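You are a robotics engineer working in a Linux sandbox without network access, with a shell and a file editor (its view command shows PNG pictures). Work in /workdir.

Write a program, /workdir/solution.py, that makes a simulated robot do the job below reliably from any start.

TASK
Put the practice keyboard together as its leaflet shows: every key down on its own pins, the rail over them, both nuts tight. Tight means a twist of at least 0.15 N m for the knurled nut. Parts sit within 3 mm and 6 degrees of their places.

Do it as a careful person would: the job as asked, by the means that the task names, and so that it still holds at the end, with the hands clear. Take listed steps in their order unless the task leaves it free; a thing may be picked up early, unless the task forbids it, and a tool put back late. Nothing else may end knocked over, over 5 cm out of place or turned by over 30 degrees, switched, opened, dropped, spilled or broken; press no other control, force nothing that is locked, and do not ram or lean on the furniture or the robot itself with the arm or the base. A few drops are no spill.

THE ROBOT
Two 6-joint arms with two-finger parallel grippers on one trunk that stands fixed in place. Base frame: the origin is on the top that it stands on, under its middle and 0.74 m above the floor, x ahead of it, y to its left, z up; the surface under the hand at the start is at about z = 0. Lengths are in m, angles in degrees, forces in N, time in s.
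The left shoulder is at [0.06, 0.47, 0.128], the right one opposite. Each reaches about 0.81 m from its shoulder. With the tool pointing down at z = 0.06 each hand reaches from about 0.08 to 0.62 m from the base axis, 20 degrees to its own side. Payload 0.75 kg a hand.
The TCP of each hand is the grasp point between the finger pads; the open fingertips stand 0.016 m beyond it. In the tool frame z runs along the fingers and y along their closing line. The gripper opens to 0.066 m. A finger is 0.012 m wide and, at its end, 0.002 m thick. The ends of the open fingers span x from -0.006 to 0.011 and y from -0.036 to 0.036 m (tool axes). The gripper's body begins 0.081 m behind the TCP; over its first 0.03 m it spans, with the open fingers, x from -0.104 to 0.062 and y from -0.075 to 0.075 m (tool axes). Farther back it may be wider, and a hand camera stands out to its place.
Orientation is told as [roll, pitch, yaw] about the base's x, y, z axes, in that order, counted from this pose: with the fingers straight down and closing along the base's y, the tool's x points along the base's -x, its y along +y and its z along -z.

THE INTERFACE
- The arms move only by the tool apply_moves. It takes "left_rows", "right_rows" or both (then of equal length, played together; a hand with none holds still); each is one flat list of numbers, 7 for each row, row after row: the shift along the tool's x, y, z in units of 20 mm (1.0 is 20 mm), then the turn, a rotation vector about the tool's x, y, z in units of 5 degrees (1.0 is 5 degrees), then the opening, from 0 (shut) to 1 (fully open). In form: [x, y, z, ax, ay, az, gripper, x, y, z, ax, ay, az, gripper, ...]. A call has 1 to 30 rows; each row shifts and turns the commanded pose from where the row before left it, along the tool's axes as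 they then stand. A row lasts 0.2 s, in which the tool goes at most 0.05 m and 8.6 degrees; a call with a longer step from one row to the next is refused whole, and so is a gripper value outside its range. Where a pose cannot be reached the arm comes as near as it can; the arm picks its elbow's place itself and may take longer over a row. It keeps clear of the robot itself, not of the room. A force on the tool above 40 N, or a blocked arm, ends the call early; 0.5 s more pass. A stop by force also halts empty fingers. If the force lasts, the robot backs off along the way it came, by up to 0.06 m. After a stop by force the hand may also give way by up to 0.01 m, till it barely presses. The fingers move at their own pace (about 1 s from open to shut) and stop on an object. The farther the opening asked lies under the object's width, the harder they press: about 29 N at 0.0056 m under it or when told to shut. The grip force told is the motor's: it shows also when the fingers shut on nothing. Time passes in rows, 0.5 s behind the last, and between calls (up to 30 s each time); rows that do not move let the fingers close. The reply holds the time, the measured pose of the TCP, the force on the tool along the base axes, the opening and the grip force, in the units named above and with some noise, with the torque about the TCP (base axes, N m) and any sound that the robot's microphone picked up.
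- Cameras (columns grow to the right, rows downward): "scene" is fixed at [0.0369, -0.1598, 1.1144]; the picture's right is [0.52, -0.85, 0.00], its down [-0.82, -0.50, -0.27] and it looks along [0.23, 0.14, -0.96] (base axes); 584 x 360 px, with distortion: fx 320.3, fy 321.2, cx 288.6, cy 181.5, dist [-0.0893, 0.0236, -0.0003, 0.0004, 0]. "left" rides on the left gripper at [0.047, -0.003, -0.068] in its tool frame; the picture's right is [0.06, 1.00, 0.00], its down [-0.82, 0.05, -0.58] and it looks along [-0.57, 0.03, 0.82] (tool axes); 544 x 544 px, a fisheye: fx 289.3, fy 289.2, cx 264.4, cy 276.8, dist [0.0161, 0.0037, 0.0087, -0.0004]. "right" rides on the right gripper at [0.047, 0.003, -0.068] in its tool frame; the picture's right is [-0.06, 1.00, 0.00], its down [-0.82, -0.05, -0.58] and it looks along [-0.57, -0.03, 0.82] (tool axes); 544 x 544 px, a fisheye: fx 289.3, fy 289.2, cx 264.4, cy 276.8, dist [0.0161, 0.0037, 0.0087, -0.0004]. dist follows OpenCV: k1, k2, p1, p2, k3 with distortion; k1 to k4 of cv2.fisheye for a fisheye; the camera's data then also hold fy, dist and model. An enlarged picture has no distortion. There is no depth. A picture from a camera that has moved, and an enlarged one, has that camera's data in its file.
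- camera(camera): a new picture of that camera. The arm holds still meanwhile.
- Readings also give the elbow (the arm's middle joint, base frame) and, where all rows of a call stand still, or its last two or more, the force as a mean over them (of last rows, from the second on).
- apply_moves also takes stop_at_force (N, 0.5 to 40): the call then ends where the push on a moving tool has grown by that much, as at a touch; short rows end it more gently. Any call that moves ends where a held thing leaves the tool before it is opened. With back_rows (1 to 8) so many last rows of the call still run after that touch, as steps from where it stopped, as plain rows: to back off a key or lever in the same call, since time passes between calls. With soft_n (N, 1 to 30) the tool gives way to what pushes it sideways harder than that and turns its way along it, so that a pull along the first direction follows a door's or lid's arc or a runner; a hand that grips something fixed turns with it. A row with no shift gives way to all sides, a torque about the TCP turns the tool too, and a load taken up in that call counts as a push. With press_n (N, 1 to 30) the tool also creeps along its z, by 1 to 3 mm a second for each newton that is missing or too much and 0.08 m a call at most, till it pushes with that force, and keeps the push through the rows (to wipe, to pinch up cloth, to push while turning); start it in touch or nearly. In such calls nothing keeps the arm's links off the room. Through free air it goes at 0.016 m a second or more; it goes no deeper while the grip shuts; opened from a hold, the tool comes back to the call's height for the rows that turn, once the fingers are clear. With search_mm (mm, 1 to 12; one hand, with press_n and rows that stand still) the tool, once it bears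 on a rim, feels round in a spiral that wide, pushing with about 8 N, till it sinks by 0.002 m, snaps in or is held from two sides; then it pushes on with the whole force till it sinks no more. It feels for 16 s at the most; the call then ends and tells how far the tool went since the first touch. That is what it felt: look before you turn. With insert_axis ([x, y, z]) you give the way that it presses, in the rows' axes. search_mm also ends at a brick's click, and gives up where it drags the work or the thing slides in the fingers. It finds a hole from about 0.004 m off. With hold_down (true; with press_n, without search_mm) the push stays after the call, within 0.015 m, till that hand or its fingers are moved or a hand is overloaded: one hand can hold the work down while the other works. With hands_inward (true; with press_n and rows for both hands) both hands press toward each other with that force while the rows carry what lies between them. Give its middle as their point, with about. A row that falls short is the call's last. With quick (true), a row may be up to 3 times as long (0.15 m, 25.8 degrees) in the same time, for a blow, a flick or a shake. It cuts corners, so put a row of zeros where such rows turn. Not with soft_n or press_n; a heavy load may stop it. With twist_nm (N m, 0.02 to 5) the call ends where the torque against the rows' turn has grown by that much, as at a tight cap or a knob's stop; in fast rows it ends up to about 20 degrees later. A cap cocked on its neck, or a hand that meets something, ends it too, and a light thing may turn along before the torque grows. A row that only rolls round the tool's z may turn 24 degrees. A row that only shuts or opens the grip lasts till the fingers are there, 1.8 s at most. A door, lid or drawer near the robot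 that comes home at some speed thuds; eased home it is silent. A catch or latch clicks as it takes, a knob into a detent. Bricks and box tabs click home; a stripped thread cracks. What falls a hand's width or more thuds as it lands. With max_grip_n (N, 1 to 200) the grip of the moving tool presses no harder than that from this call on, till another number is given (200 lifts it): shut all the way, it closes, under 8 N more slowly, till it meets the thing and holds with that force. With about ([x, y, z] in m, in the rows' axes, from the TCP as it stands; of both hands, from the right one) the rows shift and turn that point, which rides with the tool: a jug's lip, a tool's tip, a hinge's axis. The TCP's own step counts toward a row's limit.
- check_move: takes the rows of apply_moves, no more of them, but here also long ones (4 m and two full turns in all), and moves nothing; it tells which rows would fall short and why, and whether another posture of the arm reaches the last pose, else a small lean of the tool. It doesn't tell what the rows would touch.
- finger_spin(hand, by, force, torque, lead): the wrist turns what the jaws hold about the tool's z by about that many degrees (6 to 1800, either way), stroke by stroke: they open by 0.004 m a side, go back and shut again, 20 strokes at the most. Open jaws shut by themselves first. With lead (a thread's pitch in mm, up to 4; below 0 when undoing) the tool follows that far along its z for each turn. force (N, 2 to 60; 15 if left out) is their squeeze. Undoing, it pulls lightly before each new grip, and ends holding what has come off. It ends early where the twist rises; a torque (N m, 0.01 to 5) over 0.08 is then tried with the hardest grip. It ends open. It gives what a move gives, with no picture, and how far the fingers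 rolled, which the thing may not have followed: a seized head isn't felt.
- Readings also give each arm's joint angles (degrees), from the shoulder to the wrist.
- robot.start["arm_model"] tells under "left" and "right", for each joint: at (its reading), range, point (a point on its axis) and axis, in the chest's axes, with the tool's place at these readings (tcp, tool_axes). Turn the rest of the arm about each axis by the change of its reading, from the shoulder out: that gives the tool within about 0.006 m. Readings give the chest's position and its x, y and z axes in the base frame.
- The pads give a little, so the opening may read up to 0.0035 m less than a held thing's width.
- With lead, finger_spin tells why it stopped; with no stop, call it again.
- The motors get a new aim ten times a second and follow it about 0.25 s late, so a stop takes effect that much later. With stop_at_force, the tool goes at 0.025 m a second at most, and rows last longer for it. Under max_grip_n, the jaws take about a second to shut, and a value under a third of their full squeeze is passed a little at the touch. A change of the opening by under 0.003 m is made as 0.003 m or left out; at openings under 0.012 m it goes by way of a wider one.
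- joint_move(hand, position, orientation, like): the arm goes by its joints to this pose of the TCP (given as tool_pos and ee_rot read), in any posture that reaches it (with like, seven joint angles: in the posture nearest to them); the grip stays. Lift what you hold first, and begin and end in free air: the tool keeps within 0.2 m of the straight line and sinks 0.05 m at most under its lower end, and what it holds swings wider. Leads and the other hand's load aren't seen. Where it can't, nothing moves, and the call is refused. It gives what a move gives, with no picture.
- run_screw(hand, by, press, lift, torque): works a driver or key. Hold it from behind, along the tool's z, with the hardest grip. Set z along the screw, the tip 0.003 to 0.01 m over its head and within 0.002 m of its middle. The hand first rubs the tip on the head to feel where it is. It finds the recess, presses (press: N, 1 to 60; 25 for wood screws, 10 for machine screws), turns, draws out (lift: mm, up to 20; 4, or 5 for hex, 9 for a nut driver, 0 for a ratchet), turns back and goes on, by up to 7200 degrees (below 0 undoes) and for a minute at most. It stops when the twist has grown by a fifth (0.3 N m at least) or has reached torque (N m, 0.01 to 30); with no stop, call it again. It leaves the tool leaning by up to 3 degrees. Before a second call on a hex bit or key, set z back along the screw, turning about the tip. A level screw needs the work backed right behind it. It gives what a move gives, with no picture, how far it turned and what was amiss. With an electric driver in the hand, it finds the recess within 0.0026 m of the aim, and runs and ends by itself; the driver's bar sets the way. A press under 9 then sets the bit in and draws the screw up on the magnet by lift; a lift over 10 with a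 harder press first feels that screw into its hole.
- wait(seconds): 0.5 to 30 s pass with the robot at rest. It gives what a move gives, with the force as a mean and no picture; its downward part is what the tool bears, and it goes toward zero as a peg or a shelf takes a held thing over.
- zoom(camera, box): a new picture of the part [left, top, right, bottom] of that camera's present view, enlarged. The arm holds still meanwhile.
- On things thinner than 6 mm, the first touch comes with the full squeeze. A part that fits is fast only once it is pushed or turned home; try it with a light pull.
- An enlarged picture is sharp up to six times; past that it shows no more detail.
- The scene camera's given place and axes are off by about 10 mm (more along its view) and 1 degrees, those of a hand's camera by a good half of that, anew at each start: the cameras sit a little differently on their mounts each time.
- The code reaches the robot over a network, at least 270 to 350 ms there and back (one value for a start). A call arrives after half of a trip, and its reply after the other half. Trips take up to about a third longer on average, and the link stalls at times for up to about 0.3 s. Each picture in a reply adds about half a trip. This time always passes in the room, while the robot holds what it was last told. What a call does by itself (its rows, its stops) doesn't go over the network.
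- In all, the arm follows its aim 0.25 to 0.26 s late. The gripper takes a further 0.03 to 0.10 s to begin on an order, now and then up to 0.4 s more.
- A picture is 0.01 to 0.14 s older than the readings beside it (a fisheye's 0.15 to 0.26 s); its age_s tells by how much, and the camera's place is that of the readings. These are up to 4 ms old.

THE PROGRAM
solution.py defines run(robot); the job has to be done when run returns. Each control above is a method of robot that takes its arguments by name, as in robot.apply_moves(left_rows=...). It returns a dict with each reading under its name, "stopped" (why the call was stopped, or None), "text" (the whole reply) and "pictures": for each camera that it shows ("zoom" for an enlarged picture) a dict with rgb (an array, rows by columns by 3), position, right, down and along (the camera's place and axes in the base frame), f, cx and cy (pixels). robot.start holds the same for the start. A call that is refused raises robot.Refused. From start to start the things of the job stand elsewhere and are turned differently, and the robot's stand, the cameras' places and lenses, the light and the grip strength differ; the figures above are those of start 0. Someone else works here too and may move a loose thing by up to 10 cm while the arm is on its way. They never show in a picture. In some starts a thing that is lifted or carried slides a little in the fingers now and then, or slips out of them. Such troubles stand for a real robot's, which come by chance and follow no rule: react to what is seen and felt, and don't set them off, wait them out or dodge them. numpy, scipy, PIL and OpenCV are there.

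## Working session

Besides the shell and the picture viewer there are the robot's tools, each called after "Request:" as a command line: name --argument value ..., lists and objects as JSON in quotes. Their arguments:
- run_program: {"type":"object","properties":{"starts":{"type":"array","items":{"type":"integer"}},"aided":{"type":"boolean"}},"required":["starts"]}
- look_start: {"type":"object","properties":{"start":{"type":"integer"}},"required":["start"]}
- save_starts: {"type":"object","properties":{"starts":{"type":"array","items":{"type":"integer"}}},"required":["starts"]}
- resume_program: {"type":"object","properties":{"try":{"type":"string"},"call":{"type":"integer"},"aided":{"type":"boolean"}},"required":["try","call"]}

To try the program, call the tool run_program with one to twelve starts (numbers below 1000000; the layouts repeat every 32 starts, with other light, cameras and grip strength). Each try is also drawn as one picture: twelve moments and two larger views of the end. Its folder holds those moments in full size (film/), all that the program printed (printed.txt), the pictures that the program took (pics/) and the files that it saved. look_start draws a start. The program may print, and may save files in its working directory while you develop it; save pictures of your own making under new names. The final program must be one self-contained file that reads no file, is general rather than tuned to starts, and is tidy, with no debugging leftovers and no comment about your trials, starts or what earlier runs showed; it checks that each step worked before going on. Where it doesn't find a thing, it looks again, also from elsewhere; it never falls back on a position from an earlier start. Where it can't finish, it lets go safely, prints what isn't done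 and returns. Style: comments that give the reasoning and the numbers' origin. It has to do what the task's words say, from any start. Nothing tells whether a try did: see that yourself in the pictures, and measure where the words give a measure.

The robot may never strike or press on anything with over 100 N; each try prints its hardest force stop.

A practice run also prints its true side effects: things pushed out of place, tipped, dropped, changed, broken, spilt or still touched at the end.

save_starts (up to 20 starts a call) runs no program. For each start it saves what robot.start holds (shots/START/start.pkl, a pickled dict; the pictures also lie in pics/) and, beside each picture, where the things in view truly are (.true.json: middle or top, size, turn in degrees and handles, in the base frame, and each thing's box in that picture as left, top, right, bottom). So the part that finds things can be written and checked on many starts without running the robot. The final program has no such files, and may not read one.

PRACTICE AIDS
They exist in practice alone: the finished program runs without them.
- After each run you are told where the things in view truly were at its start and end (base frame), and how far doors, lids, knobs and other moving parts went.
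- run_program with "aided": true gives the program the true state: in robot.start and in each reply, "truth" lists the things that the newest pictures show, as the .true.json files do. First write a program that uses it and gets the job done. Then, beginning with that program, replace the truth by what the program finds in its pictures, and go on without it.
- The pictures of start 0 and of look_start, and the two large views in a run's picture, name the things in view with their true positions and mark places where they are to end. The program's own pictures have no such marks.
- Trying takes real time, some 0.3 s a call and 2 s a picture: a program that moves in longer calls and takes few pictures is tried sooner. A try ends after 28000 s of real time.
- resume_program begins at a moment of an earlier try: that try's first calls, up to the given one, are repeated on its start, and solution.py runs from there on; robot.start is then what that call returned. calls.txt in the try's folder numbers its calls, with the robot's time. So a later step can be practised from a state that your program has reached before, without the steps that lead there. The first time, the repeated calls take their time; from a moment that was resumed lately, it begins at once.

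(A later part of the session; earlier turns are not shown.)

```bash
cd /workdir; cat src/3_arm.py src/4_map.py
```

```text
# ---------------------------------------------------------------- one arm

# The cameras' places on the grippers as the robot gives them.
MOUNT = {'left': nudge([47, -2.74, -68.1, -28.09, -26.46, 83.63]),
         'right': nudge([47, 2.74, -68.1, -26.88, -28.54, 90.21])}
WIDE = 66.
TIP = 16.       # the fingertips stand this far beyond the TCP
SIDEWAYS = np.array([True, False, False, True, False, True])    # joints that rest while the tool goes straight down
STICK = np.array([0.08, 0.1, 0.1, 0.2, 0.1, 0.25])              # a joint doesn't follow smaller changes
CLOSE = np.array([0.07, 0.3, 0.45, 0.15, 0.4, 0.22])            # sideways, each of these is worth half a millimetre
LOOSEN = np.array([0.7, 1., 0.8, 0.7, 0.7, 0.7])                # a move this long surely frees a joint that sticks
EASE = (0.5, 0.2, 0.05, 0.)
LAG_LIMITS = [-1., -3.5, -2.5, -1.2, -2., -1.2], [1., 1.2, 2., 1.2, 2., 1.2]


class Trouble(Exception):
    """A step didn't work, so things have to be looked at anew."""


class Arm:
    """Moves one arm and takes its pictures, with the errors of its joints and camera taken out."""

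    def __init__(self, robot, side):
        self.robot, self.side = robot, side
        self.errors = np.zeros(15)      # six joint offsets, the camera's mount, the arm's base
        self.opening = WIDE
        # How far each joint trails its command when it moves down (first row) or up.
        self.lag = np.array([[-0.1, -1.6, -0.85, -0.2, -0.2, -0.25], [0.1, -0.25, 0., 0.2, 0.2, 0.25]])
        self.note(robot.start)
        self.command, self.adrift = self.q, False
        # The place given with a picture differs from the readings by a fixed shift.
        self.picture_shift = (1000 * np.array(robot.start['pictures'][side]['position'])
                              - (forward(side, self.q) @ MOUNT[side])[:3, 3])

    def note(self, reply):
        self.reply = reply
        roll, pitch, yaw = reply[self.side + '_ee_rot']
        self.q = inverse(self.side, tool_pose(1000 * np.array(reply[self.side + '_tool_pos']), yaw, pitch, roll))
        self.width = 1000 * reply[self.side + '_opening']

    def true_tool(self, q, errors):
        return shift(*errors[12:]) @ forward(self.side, q + errors[:6])

    def true_camera(self, q, errors):
        return self.true_tool(q, errors) @ MOUNT[self.side] @ nudge(errors[6:12])

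    @property
    def tool(self):
        return self.true_tool(self.q, self.errors)

    def joints_for(self, T):
        return inverse(self.side, shift(*-self.errors[12:]) @ T) - self.errors[:6]

    def rows(self, start, end):
        """(row, joint angles after it) for the way between two commands, halved until each step is allowed."""
        step = gap(forward(self.side, start), forward(self.side, end)).round(7)
        # A row may go 50 mm and 8.6 degrees, or roll by 24, and is given in units of 20 mm and 5 degrees.
        most = 22 if abs(step[:5]).max() < 1e-6 else 8
        if np.linalg.norm(step[:3]) < 45 and np.linalg.norm(step[3:]) < most:
            return [([*(step[:3] / 20).tolist(), *(step[3:] / 5).tolist(), self.opening / WIDE], end)]
        return self.rows(start, (start + end) / 2) + self.rows((start + end) / 2, end)

    def play(self, commands, **options):
        """Runs through a list of commanded joint angles."""
        steps = [step for start, end in zip([self.command, *commands], commands) for step in self.rows(start, end)]
        for first in range(0, len(steps), 30):
            rows, ends = zip(*steps[first:first + 30])
            self.note(self.robot.apply_moves(**{self.side + '_rows': sum(rows, [])}, **options))
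            self.command = ends[-1]
            # Soft joints trail by 20 mm and 4 degrees at most. Beyond that, the arm has been kept from going there.
            off = gap(forward(self.side, self.command), forward(self.side, self.q))
            if self.reply['stopped'] or np.linalg.norm(off[:3]) > 35 or np.linalg.norm(off[3:]) > 8:
                self.command, self.adrift = self.q, True
                raise Trouble(self.reply['stopped'] or 'the arm did not follow')

    def follow(self, path, free=True, **options):
        """Goes through a list of joint angles, each joint's command leading by its lag."""
        commands, rest, lead = [], self.q, self.command - self.q
        way, run = np.zeros(6), np.zeros(6)
        for q in path:
            step = q - rest
            moving = (abs(step) > STICK) | (step * way > 0)
            run = np.where(moving, step + run * (step * way > 0), run)
            way, rest = np.sign(run), np.where(moving, q, rest)
            lead = np.where(moving, self.lag[(way > 0).astype(int), np.arange(6)], lead)
            commands.append(rest + lead)
        self.play(commands, **options)
        # What a joint is still short of after a real move, it gets as more lead the next time it goes that way.
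        real = (abs(run) > 0.8 * LOOSEN) & free
        self.lag[(way > 0).astype(int)[real], real] += 0.4 * np.clip(rest - self.q, -1, 1)[real]
        self.lag = np.clip(self.lag, *LAG_LIMITS)

    def trace(self, poses, **options):
        """Moves as from the first pose through the others, but from where it stands, so that idle joints rest."""
        goals = np.array([self.joints_for(T) for T in poses])
        self.follow(self.q + goals - goals[0], False, **options)

    def line(self, q, T, pace=30.):
        """Joint angles along a straight way from q to T. The tool turns as the joints do, so within their range."""
        start, goal = self.true_tool(q, self.errors), self.joints_for(T)
        count = int(max(np.linalg.norm(T[:3, 3] - start[:3, 3]) / pace, abs(goal - q).max() / 5)) + 1
        path = []
        for share in np.arange(1, count + 1) / count:
            U = self.true_tool(q + share * (goal - q), self.errors)
            U[:3, 3] = start[:3, 3] + share * (T[:3, 3] - start[:3, 3])
            between = self.joints_for(U)
            path.append(between if between[2] > 25 else q + share * (goal - q))
        return path

    def go(self, T, pace=30., first=(), free=True):
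        """A straight move, after the joint angles in first. It ends gently, so the joints stop where they should."""
        path = [self.q, *first]
        *path, goal = path + self.line(path[-1], T, pace)
        self.follow(path[1:] + [goal + s * (path[-1] - goal) for s in EASE], free)

    def settle(self, T, slack=1.):
        """Comes down to T afresh until all joints are close to it; small corrections would only stick and slip."""
        goal = self.joints_for(T)
        back = self.joints_for(shift(z=8) @ T) - goal
        # On a stretched arm the shoulder hardly has to move for that. It is then lifted all the same.
        back[1] = min(back[1], -LOOSEN[1])
        back = np.where(SIDEWAYS | (back > 0), 1, -1) * np.maximum(abs(back), LOOSEN)
        for attempt in range(10):
            off = abs(self.q - goal) > slack * CLOSE
            # The longer it takes, the more it will do that the joints' errors just cancel at the fingertips.
            miss = moved(self.tool, [0, 0, TIP]) - moved(T, [0, 0, TIP])
            if abs(miss[2]) < 2.5 and (not off.any() or np.hypot(*miss[:2]) < 0.2 * slack * attempt):
                break
            self.follow([np.where(off | ~SIDEWAYS, goal + s * back, self.q) for s in (1, 1, *EASE)])

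    def anchor(self):
        """Rows only shift the commanded pose, which the robot also changes by itself. A joint move sets it anew."""
        T = forward(self.side, self.command)
        angles = Rotation.from_matrix((T @ turn('y', 180))[:3, :3]).as_euler('xyz', degrees=True)
        before = self.q  # DBG
        try:  # DBG
            self.note(self.robot.joint_move(hand=self.side, position=(T[:3, 3] / 1000).tolist(), orientation=angles.tolist(), like=list(self.reply[self.side + '_joint angles'])))  # DBG
            self.adrift = False  # DBG
            if abs(self.q - before).max() > 0.3: print('   anchor', self.side, self.q - before)  # DBG
        except self.robot.Refused as e: print('ANCHOR refused', e)  # DBG
        return  # DBG
        with suppress(self.robot.Refused):
            self.note(self.robot.joint_move(hand=self.side, position=(T[:3, 3] / 1000).tolist(), orientation=angles.tolist(),
                                            like=list(self.reply[self.side + '_joint angles'])))
            self.adrift = False

    def grip(self, opening):
        self.opening = opening
        self.play([self.command])

    def lift(self, height, pace=15.):
        self.go(shift(z=height) @ self.tool, pace)
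        if self.adrift:
            self.anchor()

    def view(self, picture):
        """The joints creep after a move, so their angles are taken from the picture's own place."""
        given = shift(*(1000 * np.array(picture['position']) - self.picture_shift))
        given[:3, :3] = Rotation.from_matrix(np.c_[picture['right'], picture['down'], picture['along']]).as_matrix()
        return View(picture, self, inverse(self.side, given @ inv(MOUNT[self.side])))

    def look(self):
        return self.view(self.robot.camera(camera=self.side)['pictures'][self.side])


# ---------------------------------------------------------------- finding things from above

CELL = 2.
GRID = np.stack(np.meshgrid(np.arange(-100, 760, CELL), np.arange(-800, 800, CELL), indexing='ij'), -1)


def table_colour(view):
    """The brown that fills most of a picture. Colours are taken relative to it, which cancels the light."""
    r, g, b = (pixels := view.rgb[::4, ::4].reshape(-1, 3)).T
    brown = pixels[(g > 0.52 * r) & (g < 0.82 * r) & (b < 0.8 * g) & (r > 70)]
    return np.percentile(brown, 60, axis=0) if len(brown) > 200 else np.array(COLOUR['table'], float)


def from_above(view, height):
    """The picture laid on a level plane, and how steeply it sees each cell (0: not at all)."""
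    points = np.dstack([GRID, np.full(GRID.shape[:2], height)])
    pixels = view.project(points)
    coarse = np.stack(np.meshgrid(*[np.arange(2., n, 4) for n in view.size]), -1)
    hidden = np.isfinite(view.expect([], coarse.reshape(-1, 2))[0]).reshape(coarse.shape[:2])
    hidden = cv2.dilate(hidden.astype(np.uint8), np.ones((5, 5)))
    hidden = cv2.remap(hidden, *(pixels / 4).astype(np.float32).transpose(2, 0, 1), cv2.INTER_NEAREST)
    rays = view.pose[:3, 3] - points
    steep = rays[..., 2] / np.linalg.norm(rays, axis=2)
    return view.at(pixels) / table_colour(view), steep * (view.inside(pixels) & (hidden == 0) & (steep > 0.4))


def mosaic(views, height):
    """Each cell from the view that sees it most steeply; unseen cells pass for bare table."""
    image, best = np.ones(GRID.shape[:2] + (3,), np.float32), np.zeros(GRID.shape[:2])
    for view in views:
        colours, steep = from_above(view, height)
        better = steep > best
        image[better], best[better] = colours[better], steep[better]
    return image


def tint(relative):
    """Two colour ratios, which shadows leave alone, and a little of the brightness. Bare table gives zeros."""
    red, green, blue = np.moveaxis(np.log(relative + 0.02), -1, 0)
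    # Limited to ivory's values, or a few cells of bright colour would outweigh a whole key.
    return np.dstack([2 * (green - red), blue - red, 0.4 * green]).clip(-1, 1).astype(np.float32)


def template(shape):
    """A shape's tint from above with a rim of table, and where the first cell is in the shape's frame."""
    low, high = shape.bounds[:, :2]
    rim = 10
    x, y = (np.arange(a - rim, b + rim + 1, CELL) for a, b in zip(low, high))
    eye = np.array([0.01, 0.01, 5000])
    rays = np.stack(np.meshgrid(x, y, 0, indexing='ij'), -1).reshape(-1, 3) - eye
    depth, colour = shape.cast(np.eye(4), eye, rays / eye[2])
    colour = np.where(np.isfinite(depth)[:, None], colour / COLOUR['table'], 1)
    return cv2.blur(tint(colour.reshape(len(x), len(y), 3)), (2, 2)), np.array([x[0], y[0]]) - CELL / 2


def matches(image, shape, count=1, step=4):
    """Where an upright shape best matches a mosaic: (correlation, pose), the best first."""
    pattern, corner = template(shape)
    seen = np.argwhere((image != 1).any(2))
    outline = cv2.convexHull(seen.astype(np.int32))[:, 0] * CELL + GRID[0, 0]
    # A little noise keeps the faint grain of the table from matching anything.
    image = tint(image) + np.random.default_rng(0).normal(0, 0.06, image.shape).astype(np.float32)
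    found = []
    for yaw in range(0, 360, step):
        R = turn('z', yaw)[:2, :2]
        low, high = (outline @ R).min(0) - 30, (outline @ R).max(0) + 30
        size = np.maximum((high - low) / CELL, pattern.shape[:2]).astype(int)
        warp = np.c_[R[::-1, ::-1], ((R @ low - GRID[0, 0]) / CELL)[::-1]]
        turned = cv2.warpAffine(image, warp, tuple(size[::-1]), flags=cv2.INTER_LINEAR | cv2.WARP_INVERSE_MAP,
                                borderMode=cv2.BORDER_REPLICATE)
        score = cv2.matchTemplate(turned, pattern, cv2.TM_CCOEFF_NORMED)
        peaks = np.argwhere((score == cv2.dilate(score, np.ones((9, 9)))) & (score > 0.35))
        found += [(score[tuple(cell)], flat(*R @ (low + CELL * cell - corner), yaw)) for cell in peaks]
    best = []
    for score, T in sorted(found, key=lambda match: -match[0]):
        if len(best) < count and all(shape.distance(moved(inv(U) @ T, shape.middle)) > 6 for _, U in best):
            best.append((score, T))
    return best


def end_for_end(shape, T):
    middle = moved(T, shape.middle)
    return shift(*middle) @ turn('z', 180) @ shift(*-middle) @ T


def erase(image, scene):
    """Paints known things out of a mosaic, so that they can't be taken for others."""
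    for shape, T in scene:
        (x0, y0, z0), (x1, y1, z1) = shape.bounds + [[-4], [4]]
        corners = moved(T, [(x, y, z) for x in (x0, x1) for y in (y0, y1) for z in (z0, z1)])
        cells = np.rint((corners[:, :2] - GRID[0, 0]) / CELL).astype(np.int32)
        cv2.fillConvexPoly(image, cv2.convexHull(cells[:, ::-1].copy()), (1.001,) * 3)


def best_views(views, shape, T, count):
    """The views that show the most of a shape, and from the closest."""
    def worth(view):
        points = moved(T, shape.points[::10])
        pixels = view.project(points)
        seen = view.inside(pixels) & np.isinf(view.expect([], pixels)[0])
        return np.sum(seen / np.linalg.norm(points - view.pose[:3, 3], axis=1)**2)

    return sorted(views, key=worth, reverse=True)[:count]


def dot_likeness(views, note, T):
    """Cosine between a note's colour and that of a key's dot, both as steps from the white beside it.

    A dot that doesn't show tells nothing, and gets a middling value.
    """
    angles = np.arange(16) * np.pi / 8
    ring, x = np.c_[np.cos(angles), np.sin(angles), 0 * angles], HEAD_X[note] - PIN_X[note]
    # The letter takes up the dot's inner 5 mm.
    rings = moved(T, [6.3 * ring + (x, DOT_Y, IVORY), 5 * ring + (x, DOT_Y + 20, IVORY)])
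    for view in sorted(views, key=lambda view: np.linalg.norm(view.pose[:3, 3] - rings[0, 0])):
        pixels = view.project(rings)
        if (unit(view.pose[:3, 3] - rings[0, 0]) @ T[:3, 2] > 0.45 and view.inside(pixels).all()
                and np.isinf(view.expect([], pixels.reshape(-1, 2))[0]).all()):
            seen = contrast(*np.median(view.at(pixels), 1))
            return seen @ unit(contrast(np.array(COLOUR[note]), np.array(COLOUR['ivory']))) / (np.linalg.norm(seen) + 0.02)
    return 0.7


def pivoted(angle):
    """A turn about the line between the pads, in the tool's frame."""
    return shift(z=TIP / 2) @ turn('y', angle) @ shift(z=-TIP / 2)


def tracked(before, view, pose):
    """A key's pose in the hand, from how its hole and its lead have shifted since an earlier picture. None: unmoved.

    The camera rides with the hand, so unlike the key's outline this doesn't depend on what lies behind it.
    """
    strips = [[[(x, middle + y, WOOD) for y in np.arange(-12, 12, 0.4)] for x in (-1.5, 0, 1.5)] for middle in (-4, 84)]

    def slopes(view, poses):
        pixels = view.project(np.array([moved(view.tool @ T, strips) for T in poses]))
        colours = np.log(view.at(pixels.reshape(-1, 60, 2)) + 20).reshape(-1, 2, 3, 60, 3).mean(2)
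        return colours[:, :, 3:] - colours[:, :, :-3]

    motions = np.array([(0, 0), *product(np.arange(-35, 35, 0.5), np.arange(-4, 4, 0.4))])
    poses = [pivoted(angle) @ pose @ shift(y=slide) for angle, slide in motions]
    old, new = slopes(before, [pose]), slopes(view, poses)
    # 1 is a perfect match. A lead that is lost in the glare gives 0 everywhere.
    alike = 2 * (old * new).sum((2, 3)) / ((old**2 + new**2).sum((2, 3)) + 0.1)
    best = np.argmax(alike.sum(1) - abs(motions) @ [0.01, 0.08] - 0.15 * motions.any(1))
    print('   track', motions[best], alike[best], alike[0])  # DBG
    return poses[best] if best and alike[0, 0] < 0.88 else None


def slot_filled(views, T):
    """Between its neighbours a sharp has few clear edges. It is there if its tail is as pale as theirs."""
    points, shares = moved(T, [[(x, y, WOOD) for y in range(10, 75, 4)] for x in (-13, 0, 13)]), []
    for view in views:
        pixels = view.project(points)
        shows = (view.inside(pixels) & np.isinf(view.expect([], pixels.reshape(-1, 2))[0]).reshape(3, -1))
        left, tail, right = view.at(pixels).sum(2) * shows
        if (shows := shows[1] & (shows[0] | shows[2])).sum() > 4:
            shares.append(np.median(tail[shows] / np.maximum(left, right)[shows]))
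    print('  slot', np.array(shares))  # DBG
    return min(shares, default=0) > 0.75


# ---------------------------------------------------------------- finding things that lie anyhow

def unexplained(view, scene, shape):
    """For every second pixel: how much better a shape's colours suit it than the known scene's (-1 to 1), and depth."""
    pixels = np.stack(np.meshgrid(*[np.arange(0., n, 2) for n in view.size]), -1)
    depth, colour = view.expect(scene + [(TABLE, np.eye(4))], pixels.reshape(-1, 2))
    seen = tint(view.at(pixels) / table_colour(view))
    known = tint(np.nan_to_num(colour / COLOUR['table'], nan=1).reshape(seen.shape))
    # The known scene may be off by two pixels.
    misfit = np.min([np.linalg.norm(seen - np.roll(known, off, (0, 1)), axis=2) for off in product((-1, 0, 1), repeat=2)], 0)
    palette = shape.colour[np.ptp(shape.box[:, :2], axis=2).max(1) > 20]
    palette = tint(np.r_[palette, SHADE * palette][None] / COLOUR['table'])
    gain = np.clip((misfit - np.linalg.norm(seen[:, :, None] - palette, axis=3).min(2)) / 0.3, -1, 1)
    gain = cv2.GaussianBlur(gain, (0, 0), 1.5)
    # A patch far larger than the shape (a leaflet, the room) tells nothing. A stick fills a third of this window.
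    crowd = cv2.blur(np.maximum(gain, 0), (41, 41)) * (1.4 if shape.size[1] > 50 else 3.5)
    return np.minimum(gain, np.maximum(gain - crowd, 0)), depth.reshape(gain.shape)


def axes(views, scene, shape, allowed, count):
    """Frames whose y lies along a stretch as long as the shape that all views show as unexplained."""
    maps, random = [unexplained(view, scene, shape) for view in views], np.random.default_rng(0)

    def evidence(points):
        total, seen = 0, 0
        for view, (gain, depth) in zip(views, maps):
            pixels = view.project(points)
            cells = tuple(np.moveaxis(np.clip(pixels / 2, 0, view.size // 2 - 1).round().astype(int), -1, 0)[::-1])
            shows = view.inside(pixels) & (np.linalg.norm(points - view.pose[:3, 3], axis=-1) < np.minimum(depth[cells] - 4, 450))
            total, seen = total + shows * gain[cells], seen + shows
        return total / np.maximum(seen, 3)

    seeds = np.zeros((0, 3))
    for view, (gain, _) in zip(views, maps):
        rays = view.rays(2. * random.permutation(np.argwhere(gain > 0.2)).repeat(4, 0)[:30000, ::-1])
        points = view.pose[:3, 3] + rays * (random.uniform(4, 85, (len(rays), 1)) - view.pose[2, 3]) / rays[:, 2:]
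        points = points[evidence(points) > 0.2]
        seeds = np.r_[seeds, points[allowed(points)]]
    length, found = shape.size[1] - 10, []
    while len(found) < count and len(seeds):
        # Lines through pairs of seeds are bred for a few rounds: the best 40 get 25 jittered offspring each.
        middle, other = random.choice(seeds, (2, 5000))
        way = other - middle + random.normal(0, 1, middle.shape)
        middle = middle + way / 2 * (length > 50)
        for spread in (6, 4, 3, 2, 1, 0):
            way = unit(way)
            line = middle[:, None] + np.linspace(-0.5, 0.5, 21)[:, None] * length * way[:, None]
            score = evidence(line)
            for T in found:
                score[(abs(moved(inv(T), line)) < (14, length / 2 + 10, 14)).all(-1)] = 0
            score = score.mean(1) - (line[..., 2].min(1) < 4) - (abs(way[:, 2]) > 0.4)
            middle, way = (a[np.argsort(-score)[:40]].repeat(25, 0) for a in (middle, way))
            middle += spread * (random.normal(0, 0.6, way.shape) + way * random.normal(0, length / 60, (len(way), 1)))
            way += random.normal(0, spread / length, way.shape)
        (x, y, z), middle = way[0], middle[0]
        if length < 50:
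            middle = np.mean([middle, *seeds[np.linalg.norm(seeds - middle, axis=1) < 18]], 0)
        found.append(shift(*middle) @ turn('z', np.arctan2(-x, y) / RAD) @ turn('x', np.arcsin(z) / RAD))
        seeds = seeds[(abs(moved(inv(found[-1]), seeds)) > (18, length / 2 + 10, 18)).any(1)]
    return found
```

```bash
cd /workdir; cat src/5_cal.py src/6_room.py src/7_plan.py
```

```text
# ---------------------------------------------------------------- calibration

# Standard deviations of Arm.errors, after the sizes that the robot's description gives for them.
ERROR_SPREAD = np.array([2, 0.5, 0.5, 3, 3, 3, 6, 6, 6, 0.7, 0.7, 0.7, 1, 1, 1])


def calibrate(sightings, bed):
    """Sets the arms' errors so that all sightings agree on one level bed, and returns its pose.

    A sighting is a view, the bed's pose in that camera's frame, and that pose's information matrix.
    """
    arms = list(dict.fromkeys(view.arm for view, _, _ in sightings))
    floor = np.diag(np.square([0.3, 0.3, 0.3, 0.15, 0.15, 0.15]))    # what the joint model leaves over
    weights = [np.linalg.cholesky(np.linalg.inv(np.linalg.inv(H) + floor)).T for _, _, H in sightings]

    def misfit(x):
        errors = dict(zip(arms, x[3:].reshape(-1, 15)))
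        rows = [W @ gap(view.arm.true_camera(view.q, errors[view.arm]) @ seen, flat(*x[:3]))
                for (view, seen, _), W in zip(sightings, weights)]
        # A sighting that is far off counts less and less, as it is likely a wrong fit.
        rows = [row / (1 + row @ row / 25)**0.25 for row in rows]
        return np.concatenate(rows + [e / ERROR_SPREAD for e in errors.values()])

    x = least_squares(misfit, np.concatenate([bed[:2, 3], [yaw_of(bed)]] + [arm.errors for arm in arms])).x
    for arm, errors in zip(arms, x[3:].reshape(-1, 15)):
        arm.errors = errors
    return flat(*x[:3])


# ---------------------------------------------------------------- where the hands may go

# The hand's outline in the tool's frame, measured in the other hand's pictures: the fingers' cross-sections as
# (z, x from, x to, thickness), then corners of the fingers' rail, the camera, the bracket behind, and the wrist.
FINGER = [(16, -6, 6, 2), (8, -6, 8, 5.5), (0, -8, 10, 9), (-10, -10, 14, 13), (-20, -13, 18, 17), (-30, -17, 21, 20),
          (-40, -22, 24, 22), (-55, -30, 30, 22)]
BODY = np.array([(x, y, z) for xs, half, zs in (((-25, 25), 76, (-75, -103)), ((62,), 22, (-66, -95)),
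                                                ((-118, -60), 30, (-94, -140)), ((-40, 40), 40, (-225,)))
                 for x in xs for y in np.linspace(-half, half, 5) for z in zs])
CARD_LEAN, CARD_TOP = 0.3, 340.     # the leaflets lean back by 20 degrees; 0.3 leaves a reserve


def hand_points(opening):
    return np.r_[BODY, [(x, s * (opening / 2 + y), z) for z, *xs, thick in FINGER
                        for x in xs for y in (0, thick) for s in (-1, 1)]]


def reachable(arm, T):
    """Within the joints' ranges, and with the elbow bent enough to leave room for lag and corrections."""
    q = arm.joints_for(T)
    return (q > [-125, -50, 30, -80, 15, -170]).all() and (q < [125, 66, 150, 80, 121, 170]).all()


def card_feet(image):
    """Points along the lower edges of the standing leaflets: long straight steps from table to a deep pale area."""
    pale = np.interp(tint(image)[..., :2].mean(2), (0.2, 0.45), (0, 1))

    def band(near, far):
        return np.mean([np.roll(pale, -k, 0) for k in range(int(near / CELL), int(far / CELL))], 0)

    # Drawings darken up to 60 % of a leaflet's face. Each cell of a run has to earn 0.35, so a run ends with its edge.
    far_side = (GRID[:, 0, 0] >= 400) & (GRID[:, 0, 0] <= 640)
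    edge = (np.minimum(band(0, 10), 2.5 * band(30, 110)) - band(-10, 0) - 0.35)[far_side]
    edge[[0, -1]] = -1
    rows, columns = np.indices(edge.shape)
    lines = np.vstack([np.rint(rows + slope * (columns - columns.mean())).clip(0, len(edge) - 1).astype(np.int16)
                       for slope in np.arange(-0.1, 0.1, 0.005)])
    feet = np.zeros((0, 2))
    for _ in range(6):
        sums = np.cumsum(edge[lines, columns[0]], 1)
        gain = sums - np.minimum.accumulate(sums, 1)
        line, last = np.unravel_index(gain.argmax(), gain.shape)
        if gain[line, last] > 20:
            run = np.linspace(sums[line, :last].argmin(), last, 70).astype(int)
            feet = np.r_[feet, GRID[far_side][lines[line, run], run]]
            edge[:, run[0]:last + 1] = -1
    return feet


def clearances(points, feet):
    """How far each point is from the leaflets, the robot's mast and the feet of its arms."""
    mast = np.hypot(points[:, 0], points[:, 1]) - np.where(points[:, 2] < 90, 50, 30)
    stands = np.hypot(points[:, 0] - SHOULDER['left'][0], abs(points[:, 1]) - SHOULDER['left'][1]) - 90
    ahead = feet[:, 0] + CARD_LEAN * points[:, 2:] - points[:, :1]
    cards = np.hypot(np.maximum(ahead, 0), points[:, 1:2] - feet[:, 1]).min(1, initial=np.inf)
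    return np.min([mast, stands, np.where(points[:, 2] < CARD_TOP, cards, np.inf)], 0)


def clearance(points, feet):
    return clearances(points, feet).min()


def viewpoints(arm, target, feet, low, high, seed=0):
    """Up to 100 safe tool poses that look down on a point, with the camera between low and high of it."""
    random, poses = np.random.default_rng(seed), []
    for _ in range(3000):
        x, y, z = away = random.uniform(low, high)
        T = tool_pose(target + away, np.arctan2(-y, -x) / RAD, -np.arctan2(np.hypot(x, y), z) / RAD)
        # Tipped by 10 degrees, the camera has the point well clear of the fingers.
        T = T @ turn('z', random.uniform(-180, 180)) @ turn('y', 10) @ shift(*-MOUNT[arm.side][:3, 3])
        if np.hypot(x, y) < 1.2 * z and reachable(arm, T) and reachable(arm, T @ shift(z=15)) and T[2, 3] > 140 and T[0, 3] > 100 \
                and clearance(moved(T, hand_points(WIDE)), feet) > 50:
            poses.append(T)
            if len(poses) == 100:
                break
    return poses


def bed_viewpoints(arm, bed, feet, count):
    """Tool poses that look at the bed and, taken together, tell the most about the arm's errors."""
    poses, jacobians = viewpoints(arm, bed[:3, 3], feet, (-220, -450, 190), (120, 450, 380)), []
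    for q in map(arm.joints_for, poses):
        seen = inv(arm.true_camera(q, arm.errors)) @ bed
        J = np.array([gap(bed, arm.true_camera(q, arm.errors + e) @ seen) for e in np.diag(ERROR_SPREAD)]).T
        # A fit is good to about 0.5 mm and 0.2 degrees from 250 mm away, and worse from farther.
        noise = np.repeat([0.5, 0.2], 3) * (np.linalg.norm(seen[:3, 3]) / 250)**1.5
        jacobians.append(np.c_[J, 50 * np.eye(6)[:, [0, 1, 5]]] / noise[:, None])
    information, chosen = np.eye(18), []
    for _ in range(min(count, len(poses))):
        best = np.argmax([np.linalg.slogdet(information + J.T @ J)[1] for J in jacobians])
        J = jacobians.pop(best)
        information += J.T @ J
        chosen.append(poses.pop(best))
    return sorted(chosen, key=lambda T: arm.joints_for(T)[5])


# ---------------------------------------------------------------- planning

CARRY = 125.        # the TCP's height on the way: a held part then passes about 35 above the studs
LAY_BY = 3.         # the cost of laying a part down on the way; a grasp that leans by 20 degrees costs 1
NUT_WIDTH = 23.5    # as the pads read it: they sink into the knurl
GAP = 7.            # room between each open finger and the part; the hand lands within 2 or 3 mm of its aim


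class Part:
    def __init__(self, kind):
        self.kind, self.shape = kind, SHAPES[kind]
        self.pose = None        # None while it has to be looked for
        self.seat = None        # its pose in the bed's frame once it is in place
        self.fresh = False      # whether it has only just been found

    def at_rest(self):
        """Its pose laid exactly on the table, unless it is too far from that to be lying there."""
        lie = self.shape.lie(roll_of(self.pose))
        T = self.pose @ inv(lie)
        return levelled(T) @ lie if T[2, 3] < 7 and T[2, 2] > np.cos(4 * RAD) else self.pose

    def spine(self):
        return moved(self.pose, self.shape.middle + np.linspace(-0.5, 0.5, 25)[:, None] * self.shape.size * [0, 1, 0])


class Grasp:
    """A way to hold a part. Only a fine one shows the camera enough, and leaves room, to fit the part to the bed."""

    def __init__(self, lie, tips, width, cost, yaw, pitch=0, roll=0, room=GAP):
        self.lie, self.y, self.width, self.opening = lie, tips[1], width, width + 2 * room
        self.pose = turn('y', -lie) @ tool_pose(tips, yaw, pitch, roll) @ shift(z=-TIP)
        self.fine = lie == cost == roll == 0 and abs(pitch) <= 20
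        self.lean = np.hypot(pitch, roll)
        self.cost = cost + (pitch / 20)**2 + (roll / 10)**2 + 0.3 * (yaw < 0) + (GAP - room)
        self.outline = hand_points(self.opening)
        # Once lifted, a part turns flat against the pads.
        self.lifted = Grasp(lie, tips, width, cost, yaw, pitch) if roll else self


def nut_grasps(lie):
    """A tipped nut gets a quarter turn about the line between the pads: taken leaning one way, set down the other.

    The hand can lean by 40 degrees toward its bracket and by 50 toward its camera before either meets the table.
    """
    x, z, yaws = {0: (0, 4, range(0, 360, 30)), 180: (0, -10, range(0, 360, 30)), 90: (9, -2, (0, 180))}[lie]
    found = [Grasp(lie, (x, 0, z), NUT_WIDTH, 12 * (lie > 0), yaw, pitch) for pitch in (0, -20, 20, -30, 30) for yaw in yaws]
    for yaw, (side, pitch) in product(yaws if lie == 180 else [0] * (lie == 90), ((0, 40), (180, -50))):
        # The fingertips end 2.5 mm past the nut's axis, and their lower corner stays 2 mm over the table.
        tips = moved(turn('z', yaw), (-2.5, 0, -7.5)) if lie == 180 else np.array([7, 0, -2.5])
        found.insert(0, grasp := Grasp(lie, tips, NUT_WIDTH, -(pitch / 20)**2, yaw + side, pitch))
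        after = moved(turn('y', -90), (-2.5, 0, -7.5) if lie == 180 else tips)
        grasp.lifted = Grasp(lie - 90, after, NUT_WIDTH, 0, side, pitch - 90 * np.sign(pitch))
    return found


@lru_cache(None)
def grasps(kind, lie):
    """All grasps for a kind of part, from places along it given as (fingertips' x, y and z, width, cost)."""
    if kind == 'nut':
        return nut_grasps(lie)
    width, height = {'rail': (22, 12), 'sharp': (11.5, 16)}.get(kind) or (TAIL_WIDTH[kind], 16)
    side = round(np.sin(lie * RAD))
    floor = {0: 0, 180: -height}.get(lie, -width / 2)
    if lie == 180:
        places = [(0, y, 1 - 0.6 * height, width, cost) for y, cost in ((15, 1), (60, 2), (35, 2), (88, 6))]
    elif lie:
        places = [(side * height / 2, y, 3.5 - width / 2, height, cost) for y, cost in ((30, 0), (10, 1), (60, 1), (88, 6))]
        places.append((side * 14, -48, -2, 28, 6) if kind == 'sharp' else (side * height / 2, -85, 3.5 - width / 2, IVORY, 6))
    elif kind == 'rail':
        places = [(0, y, 3.5, width, abs(y) / 40) for y in (0, -30, 30, -60, 60, -90, 90)]
    elif kind == 'sharp':
        places = [(0, -20, 19, 10, 0), (0, -48, 18, 10, 4), (0, 15, 7, width, 1), (0, 45, 7, width, 2), (0, 88, 6, width, 6)]
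    else:
        # Beside the F and the high C there is no gap for a finger, so they are held higher up.
        places = [(0, -18, 10 if kind in ('green', 'pink') else 7, width, 0), (0, -48, 7, width, 2), (0, 20, 7, width, 1),
                  (0, 50, 7, width, 3), (0, 88, 6, width, 8)]
    if kind in NOTES and not side:
        places.append((np.cos(lie * RAD) * (HEAD_X[kind] - PIN_X[kind]), -95, floor + 6, 22.4, 8))
    found = []
    for (x, y, z, across, cost), yaw, pitch, roll in product(places, (90, -90), (0, -10, 10, -20, 20, -30, 30, -40, 40),
                                                             (0, -12, 12, -24, 24)):
        # A leaning hand's lowest corner stays 2 mm over the table, and its higher finger must still get 3.5 mm of the side.
        tip, cant = abs(np.sin(pitch * RAD)), abs(np.sin(roll * RAD))
        if 2 + (across + GAP) * cant < (width if side else height) - 3.5:
            tips = x, y, max(z, floor + 2 + 6 * tip + (across / 2 + GAP) * cant)
            found += [Grasp(lie, tips, across, cost, yaw, pitch, roll, room)
                      for room in (GAP, GAP / 2)[:1 + (roll == 0 and pitch in (0, -20, 20))]]
    return sorted(found, key=lambda grasp: grasp.cost)


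def raised(T):
    """The tool's pose lifted to where it, and what it holds, passes over everything but the leaflets."""
    return shift(z=max(0, CARRY - T[2, 3])) @ T


def ranked(options):
    return sorted((option for option in options if option[0] < np.inf), key=lambda option: option[0])


class Table:
    """What stands where, and which moves that allows."""

    def __init__(self, arms, kinds):
        self.arms, self.parts = arms, [Part(kind) for kind in kinds]
        self.bed, self.feet = None, np.zeros((0, 2))

    def other(self, arm):
        return self.arms[arm is self.arms[0]]

    def loose(self):
        return [part for part in self.parts if part.pose is not None and part.seat is None]

    def scene(self, without=None):
        return [(BED, self.bed)] + [(part.shape, part.pose) for part in self.parts
                                    if part is not without and part.pose is not None]

    def room(self, points, without=None):
        """How far each point is from the nearest thing."""
        return np.min([shape.distance(moved(inv(T), points))
                       for shape, T in self.scene(without) + [(PIN_ROWS, self.bed)]], axis=0)

    def effort(self, arm, part, pose, grasp, on_bed=False):
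        """The cost of having the hand on a part at that pose: tight room and a stretched arm count. inf: can't."""
        T = pose @ grasp.pose
        stretch = np.linalg.norm(moved(raised(T), [0, 0, -HAND]) - SHOULDER[arm.side])
        if stretch > 600 or not (reachable(arm, T) and reachable(arm, raised(T))):
            return np.inf
        points = moved(T, grasp.outline)
        room = min(clearance(points, self.feet) - 10, points[:len(BODY), 2].min() - 5)
        if not on_bed:
            room = self.room(points[points[:, 2] < STUD_TOP + 10], part).min(initial=room)
        return np.inf if room < 1.5 or points[:, 2].min() < -2 else max(0, stretch - 570) / 15 + max(0, 7 - room)**2 / 8

    def on_pin(self, part):
        off = gap(self.bed @ shift(0, PIN_Y, KEY_SEAT), part.pose)
        return part.kind in KEYS and abs(off[[1, 5]]).max() < 4 and abs(off[0]) < 100 and -5 < off[2] < 18 and not roll_of(part.pose)

    def on_bed(self, part):
        return BED.distance(moved(inv(self.bed), part.spine() * [1, 1, 0])).min() < 2

    def covered(self, part):
        above = part.spine()[:, None] + [(0, 0, 14), (0, 0, 24), (0, 0, 34)]
        return any(other.shape.distance(moved(inv(other.pose), above)).min() < 2 for other in self.loose() if other is not part)

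    def takes(self, part):
        """(cost, arm, grasp) for all ways to pick a part up, the cheapest first. None while another lies on it."""
        if self.covered(part):
            return []
        on_pins = self.on_pin(part)
        return ranked((grasp.cost + self.effort(arm, part, part.pose, grasp, on_pins and grasp.fine), arm, grasp)
                      for arm in self.arms for grasp in grasps(part.kind, roll_of(part.pose)))

    def free_places(self, part):
        """(cost, pose) for places near the middle where a part could lie well clear of everything else."""
        x, y, yaw = np.random.default_rng(0).uniform((60, -330, 0), (520, 330, 360), (6000, 3)).T
        poses = np.array([flat(*place) for place in zip(x, y, yaw)])
        low, high = part.shape.bounds
        spine = np.array([((low[0] + high[0]) / 2, y, 5) for y in np.linspace(low[1], high[1], 12)])
        points = np.array([moved(T, spine) for T in poses])
        room = self.room(points, part).min(1) - (high[0] - low[0]) / 2
        return [(max(0, 22 - r) / 6, T) for T, P, r in zip(poses, points, room)
                if r > 10 and clearance(P, self.feet) > 25]

    def route(self, part, seats):
        """(cost, arm, grasp, seat, lay-by) for an upright part's next move.

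        It goes to one of the seats, or else to a place on the table from where a better grasp can get it there.
        """
        def cheapest(options, pose, limit, lifted=False):
            best = np.inf, None, None, None
            for cost, arm, grasp, *seat in options:
                if cost >= min(limit, best[0]):
                    break
                cost += self.effort(arm, part, pose, grasp.lifted if lifted else grasp, on_pins and pose is part.pose)
                if cost < min(limit, best[0]):
                    best = cost, arm, grasp, seat[0] if seat else None
            return best

        takes, on_pins = self.takes(part)[:60], self.on_pin(part)
        # A leaning hand has to swing round with a nut, where an upright one only rolls its wrist.
        swing = 0.25 * (part.kind == 'nut')
        puts = ranked((grasp.cost + swing * grasp.lean + self.effort(arm, part, self.bed @ seat, grasp, True), arm, grasp, seat)
                      for seat in seats for arm in self.arms for grasp in grasps(part.kind, 0) if grasp.fine)
        best = *cheapest(puts if takes else [], part.pose, np.inf), None
        if takes and puts and best[0] > LAY_BY:
            # Where one lay-by won't do, any place that a plain grasp reaches is a start.
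            plain = [(3 * LAY_BY + puts[0][0], arm, grasp) for arm in self.arms for grasp in grasps(part.kind, 0)[:2]]
            for cost, pose in self.free_places(part):
                cost += LAY_BY
                cost += min(cheapest(puts, pose, best[0] - cost - takes[0][0])[0],
                            cheapest(plain, pose, best[0] - cost - takes[0][0])[0] + abs(pose[1, 3]) / 100)
                if cost < best[0]:
                    first, arm, grasp, _ = cheapest(takes, pose, best[0] - cost, True)
                    if arm:
                        best = first + cost, arm, grasp, None, pose
        return best

    def meeting(self, giver, part, grasp):
        """A pose in the air, and the other hand's grasp, to take over a tipped part by its neighbouring faces.

        The hands lean 45 degrees each toward their own sides, which keeps their bodies apart; the fingers
        cross, so they stay 45 mm from each other along the part.
        """
        lie = 90 if grasp.lie == 180 else 0
        between = {90: 45, 180: 135, 270: 315}[grasp.lie]
        for second in grasps(part.kind, lie):
            if grasp.lean <= 20 and second.lean == 0 and abs(second.y - grasp.y) >= 45:
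                for yaw in (90, -90):
                    pose = flat(280, 0, yaw, CARRY + 15) @ turn('y', between)
                    if (pose @ grasp.pose)[1, 2] * SIGN[giver.side] < 0 and reachable(giver, pose @ grasp.pose) \
                            and reachable(self.other(giver), pose @ second.pose):
                        return pose, second
        return None

    def stroke(self, arm, stud, pose):
        """The longest clockwise run of tool poses about a stud that starts from this pose at some yaw."""
        best, run = [], []
        for yaw in range(720, 0, -7):
            T = turn('z', yaw) @ pose
            U = shift(*stud) @ T
            free = (reachable(arm, U) and reachable(arm, shift(z=25) @ U) and abs(arm.joints_for(U)[5]) < 160
                    and clearance(moved(U, hand_points(WIDE)), self.feet) > 10)
            run = run + [T] if free else []
            best = max(best, run, key=len)
        return best
```

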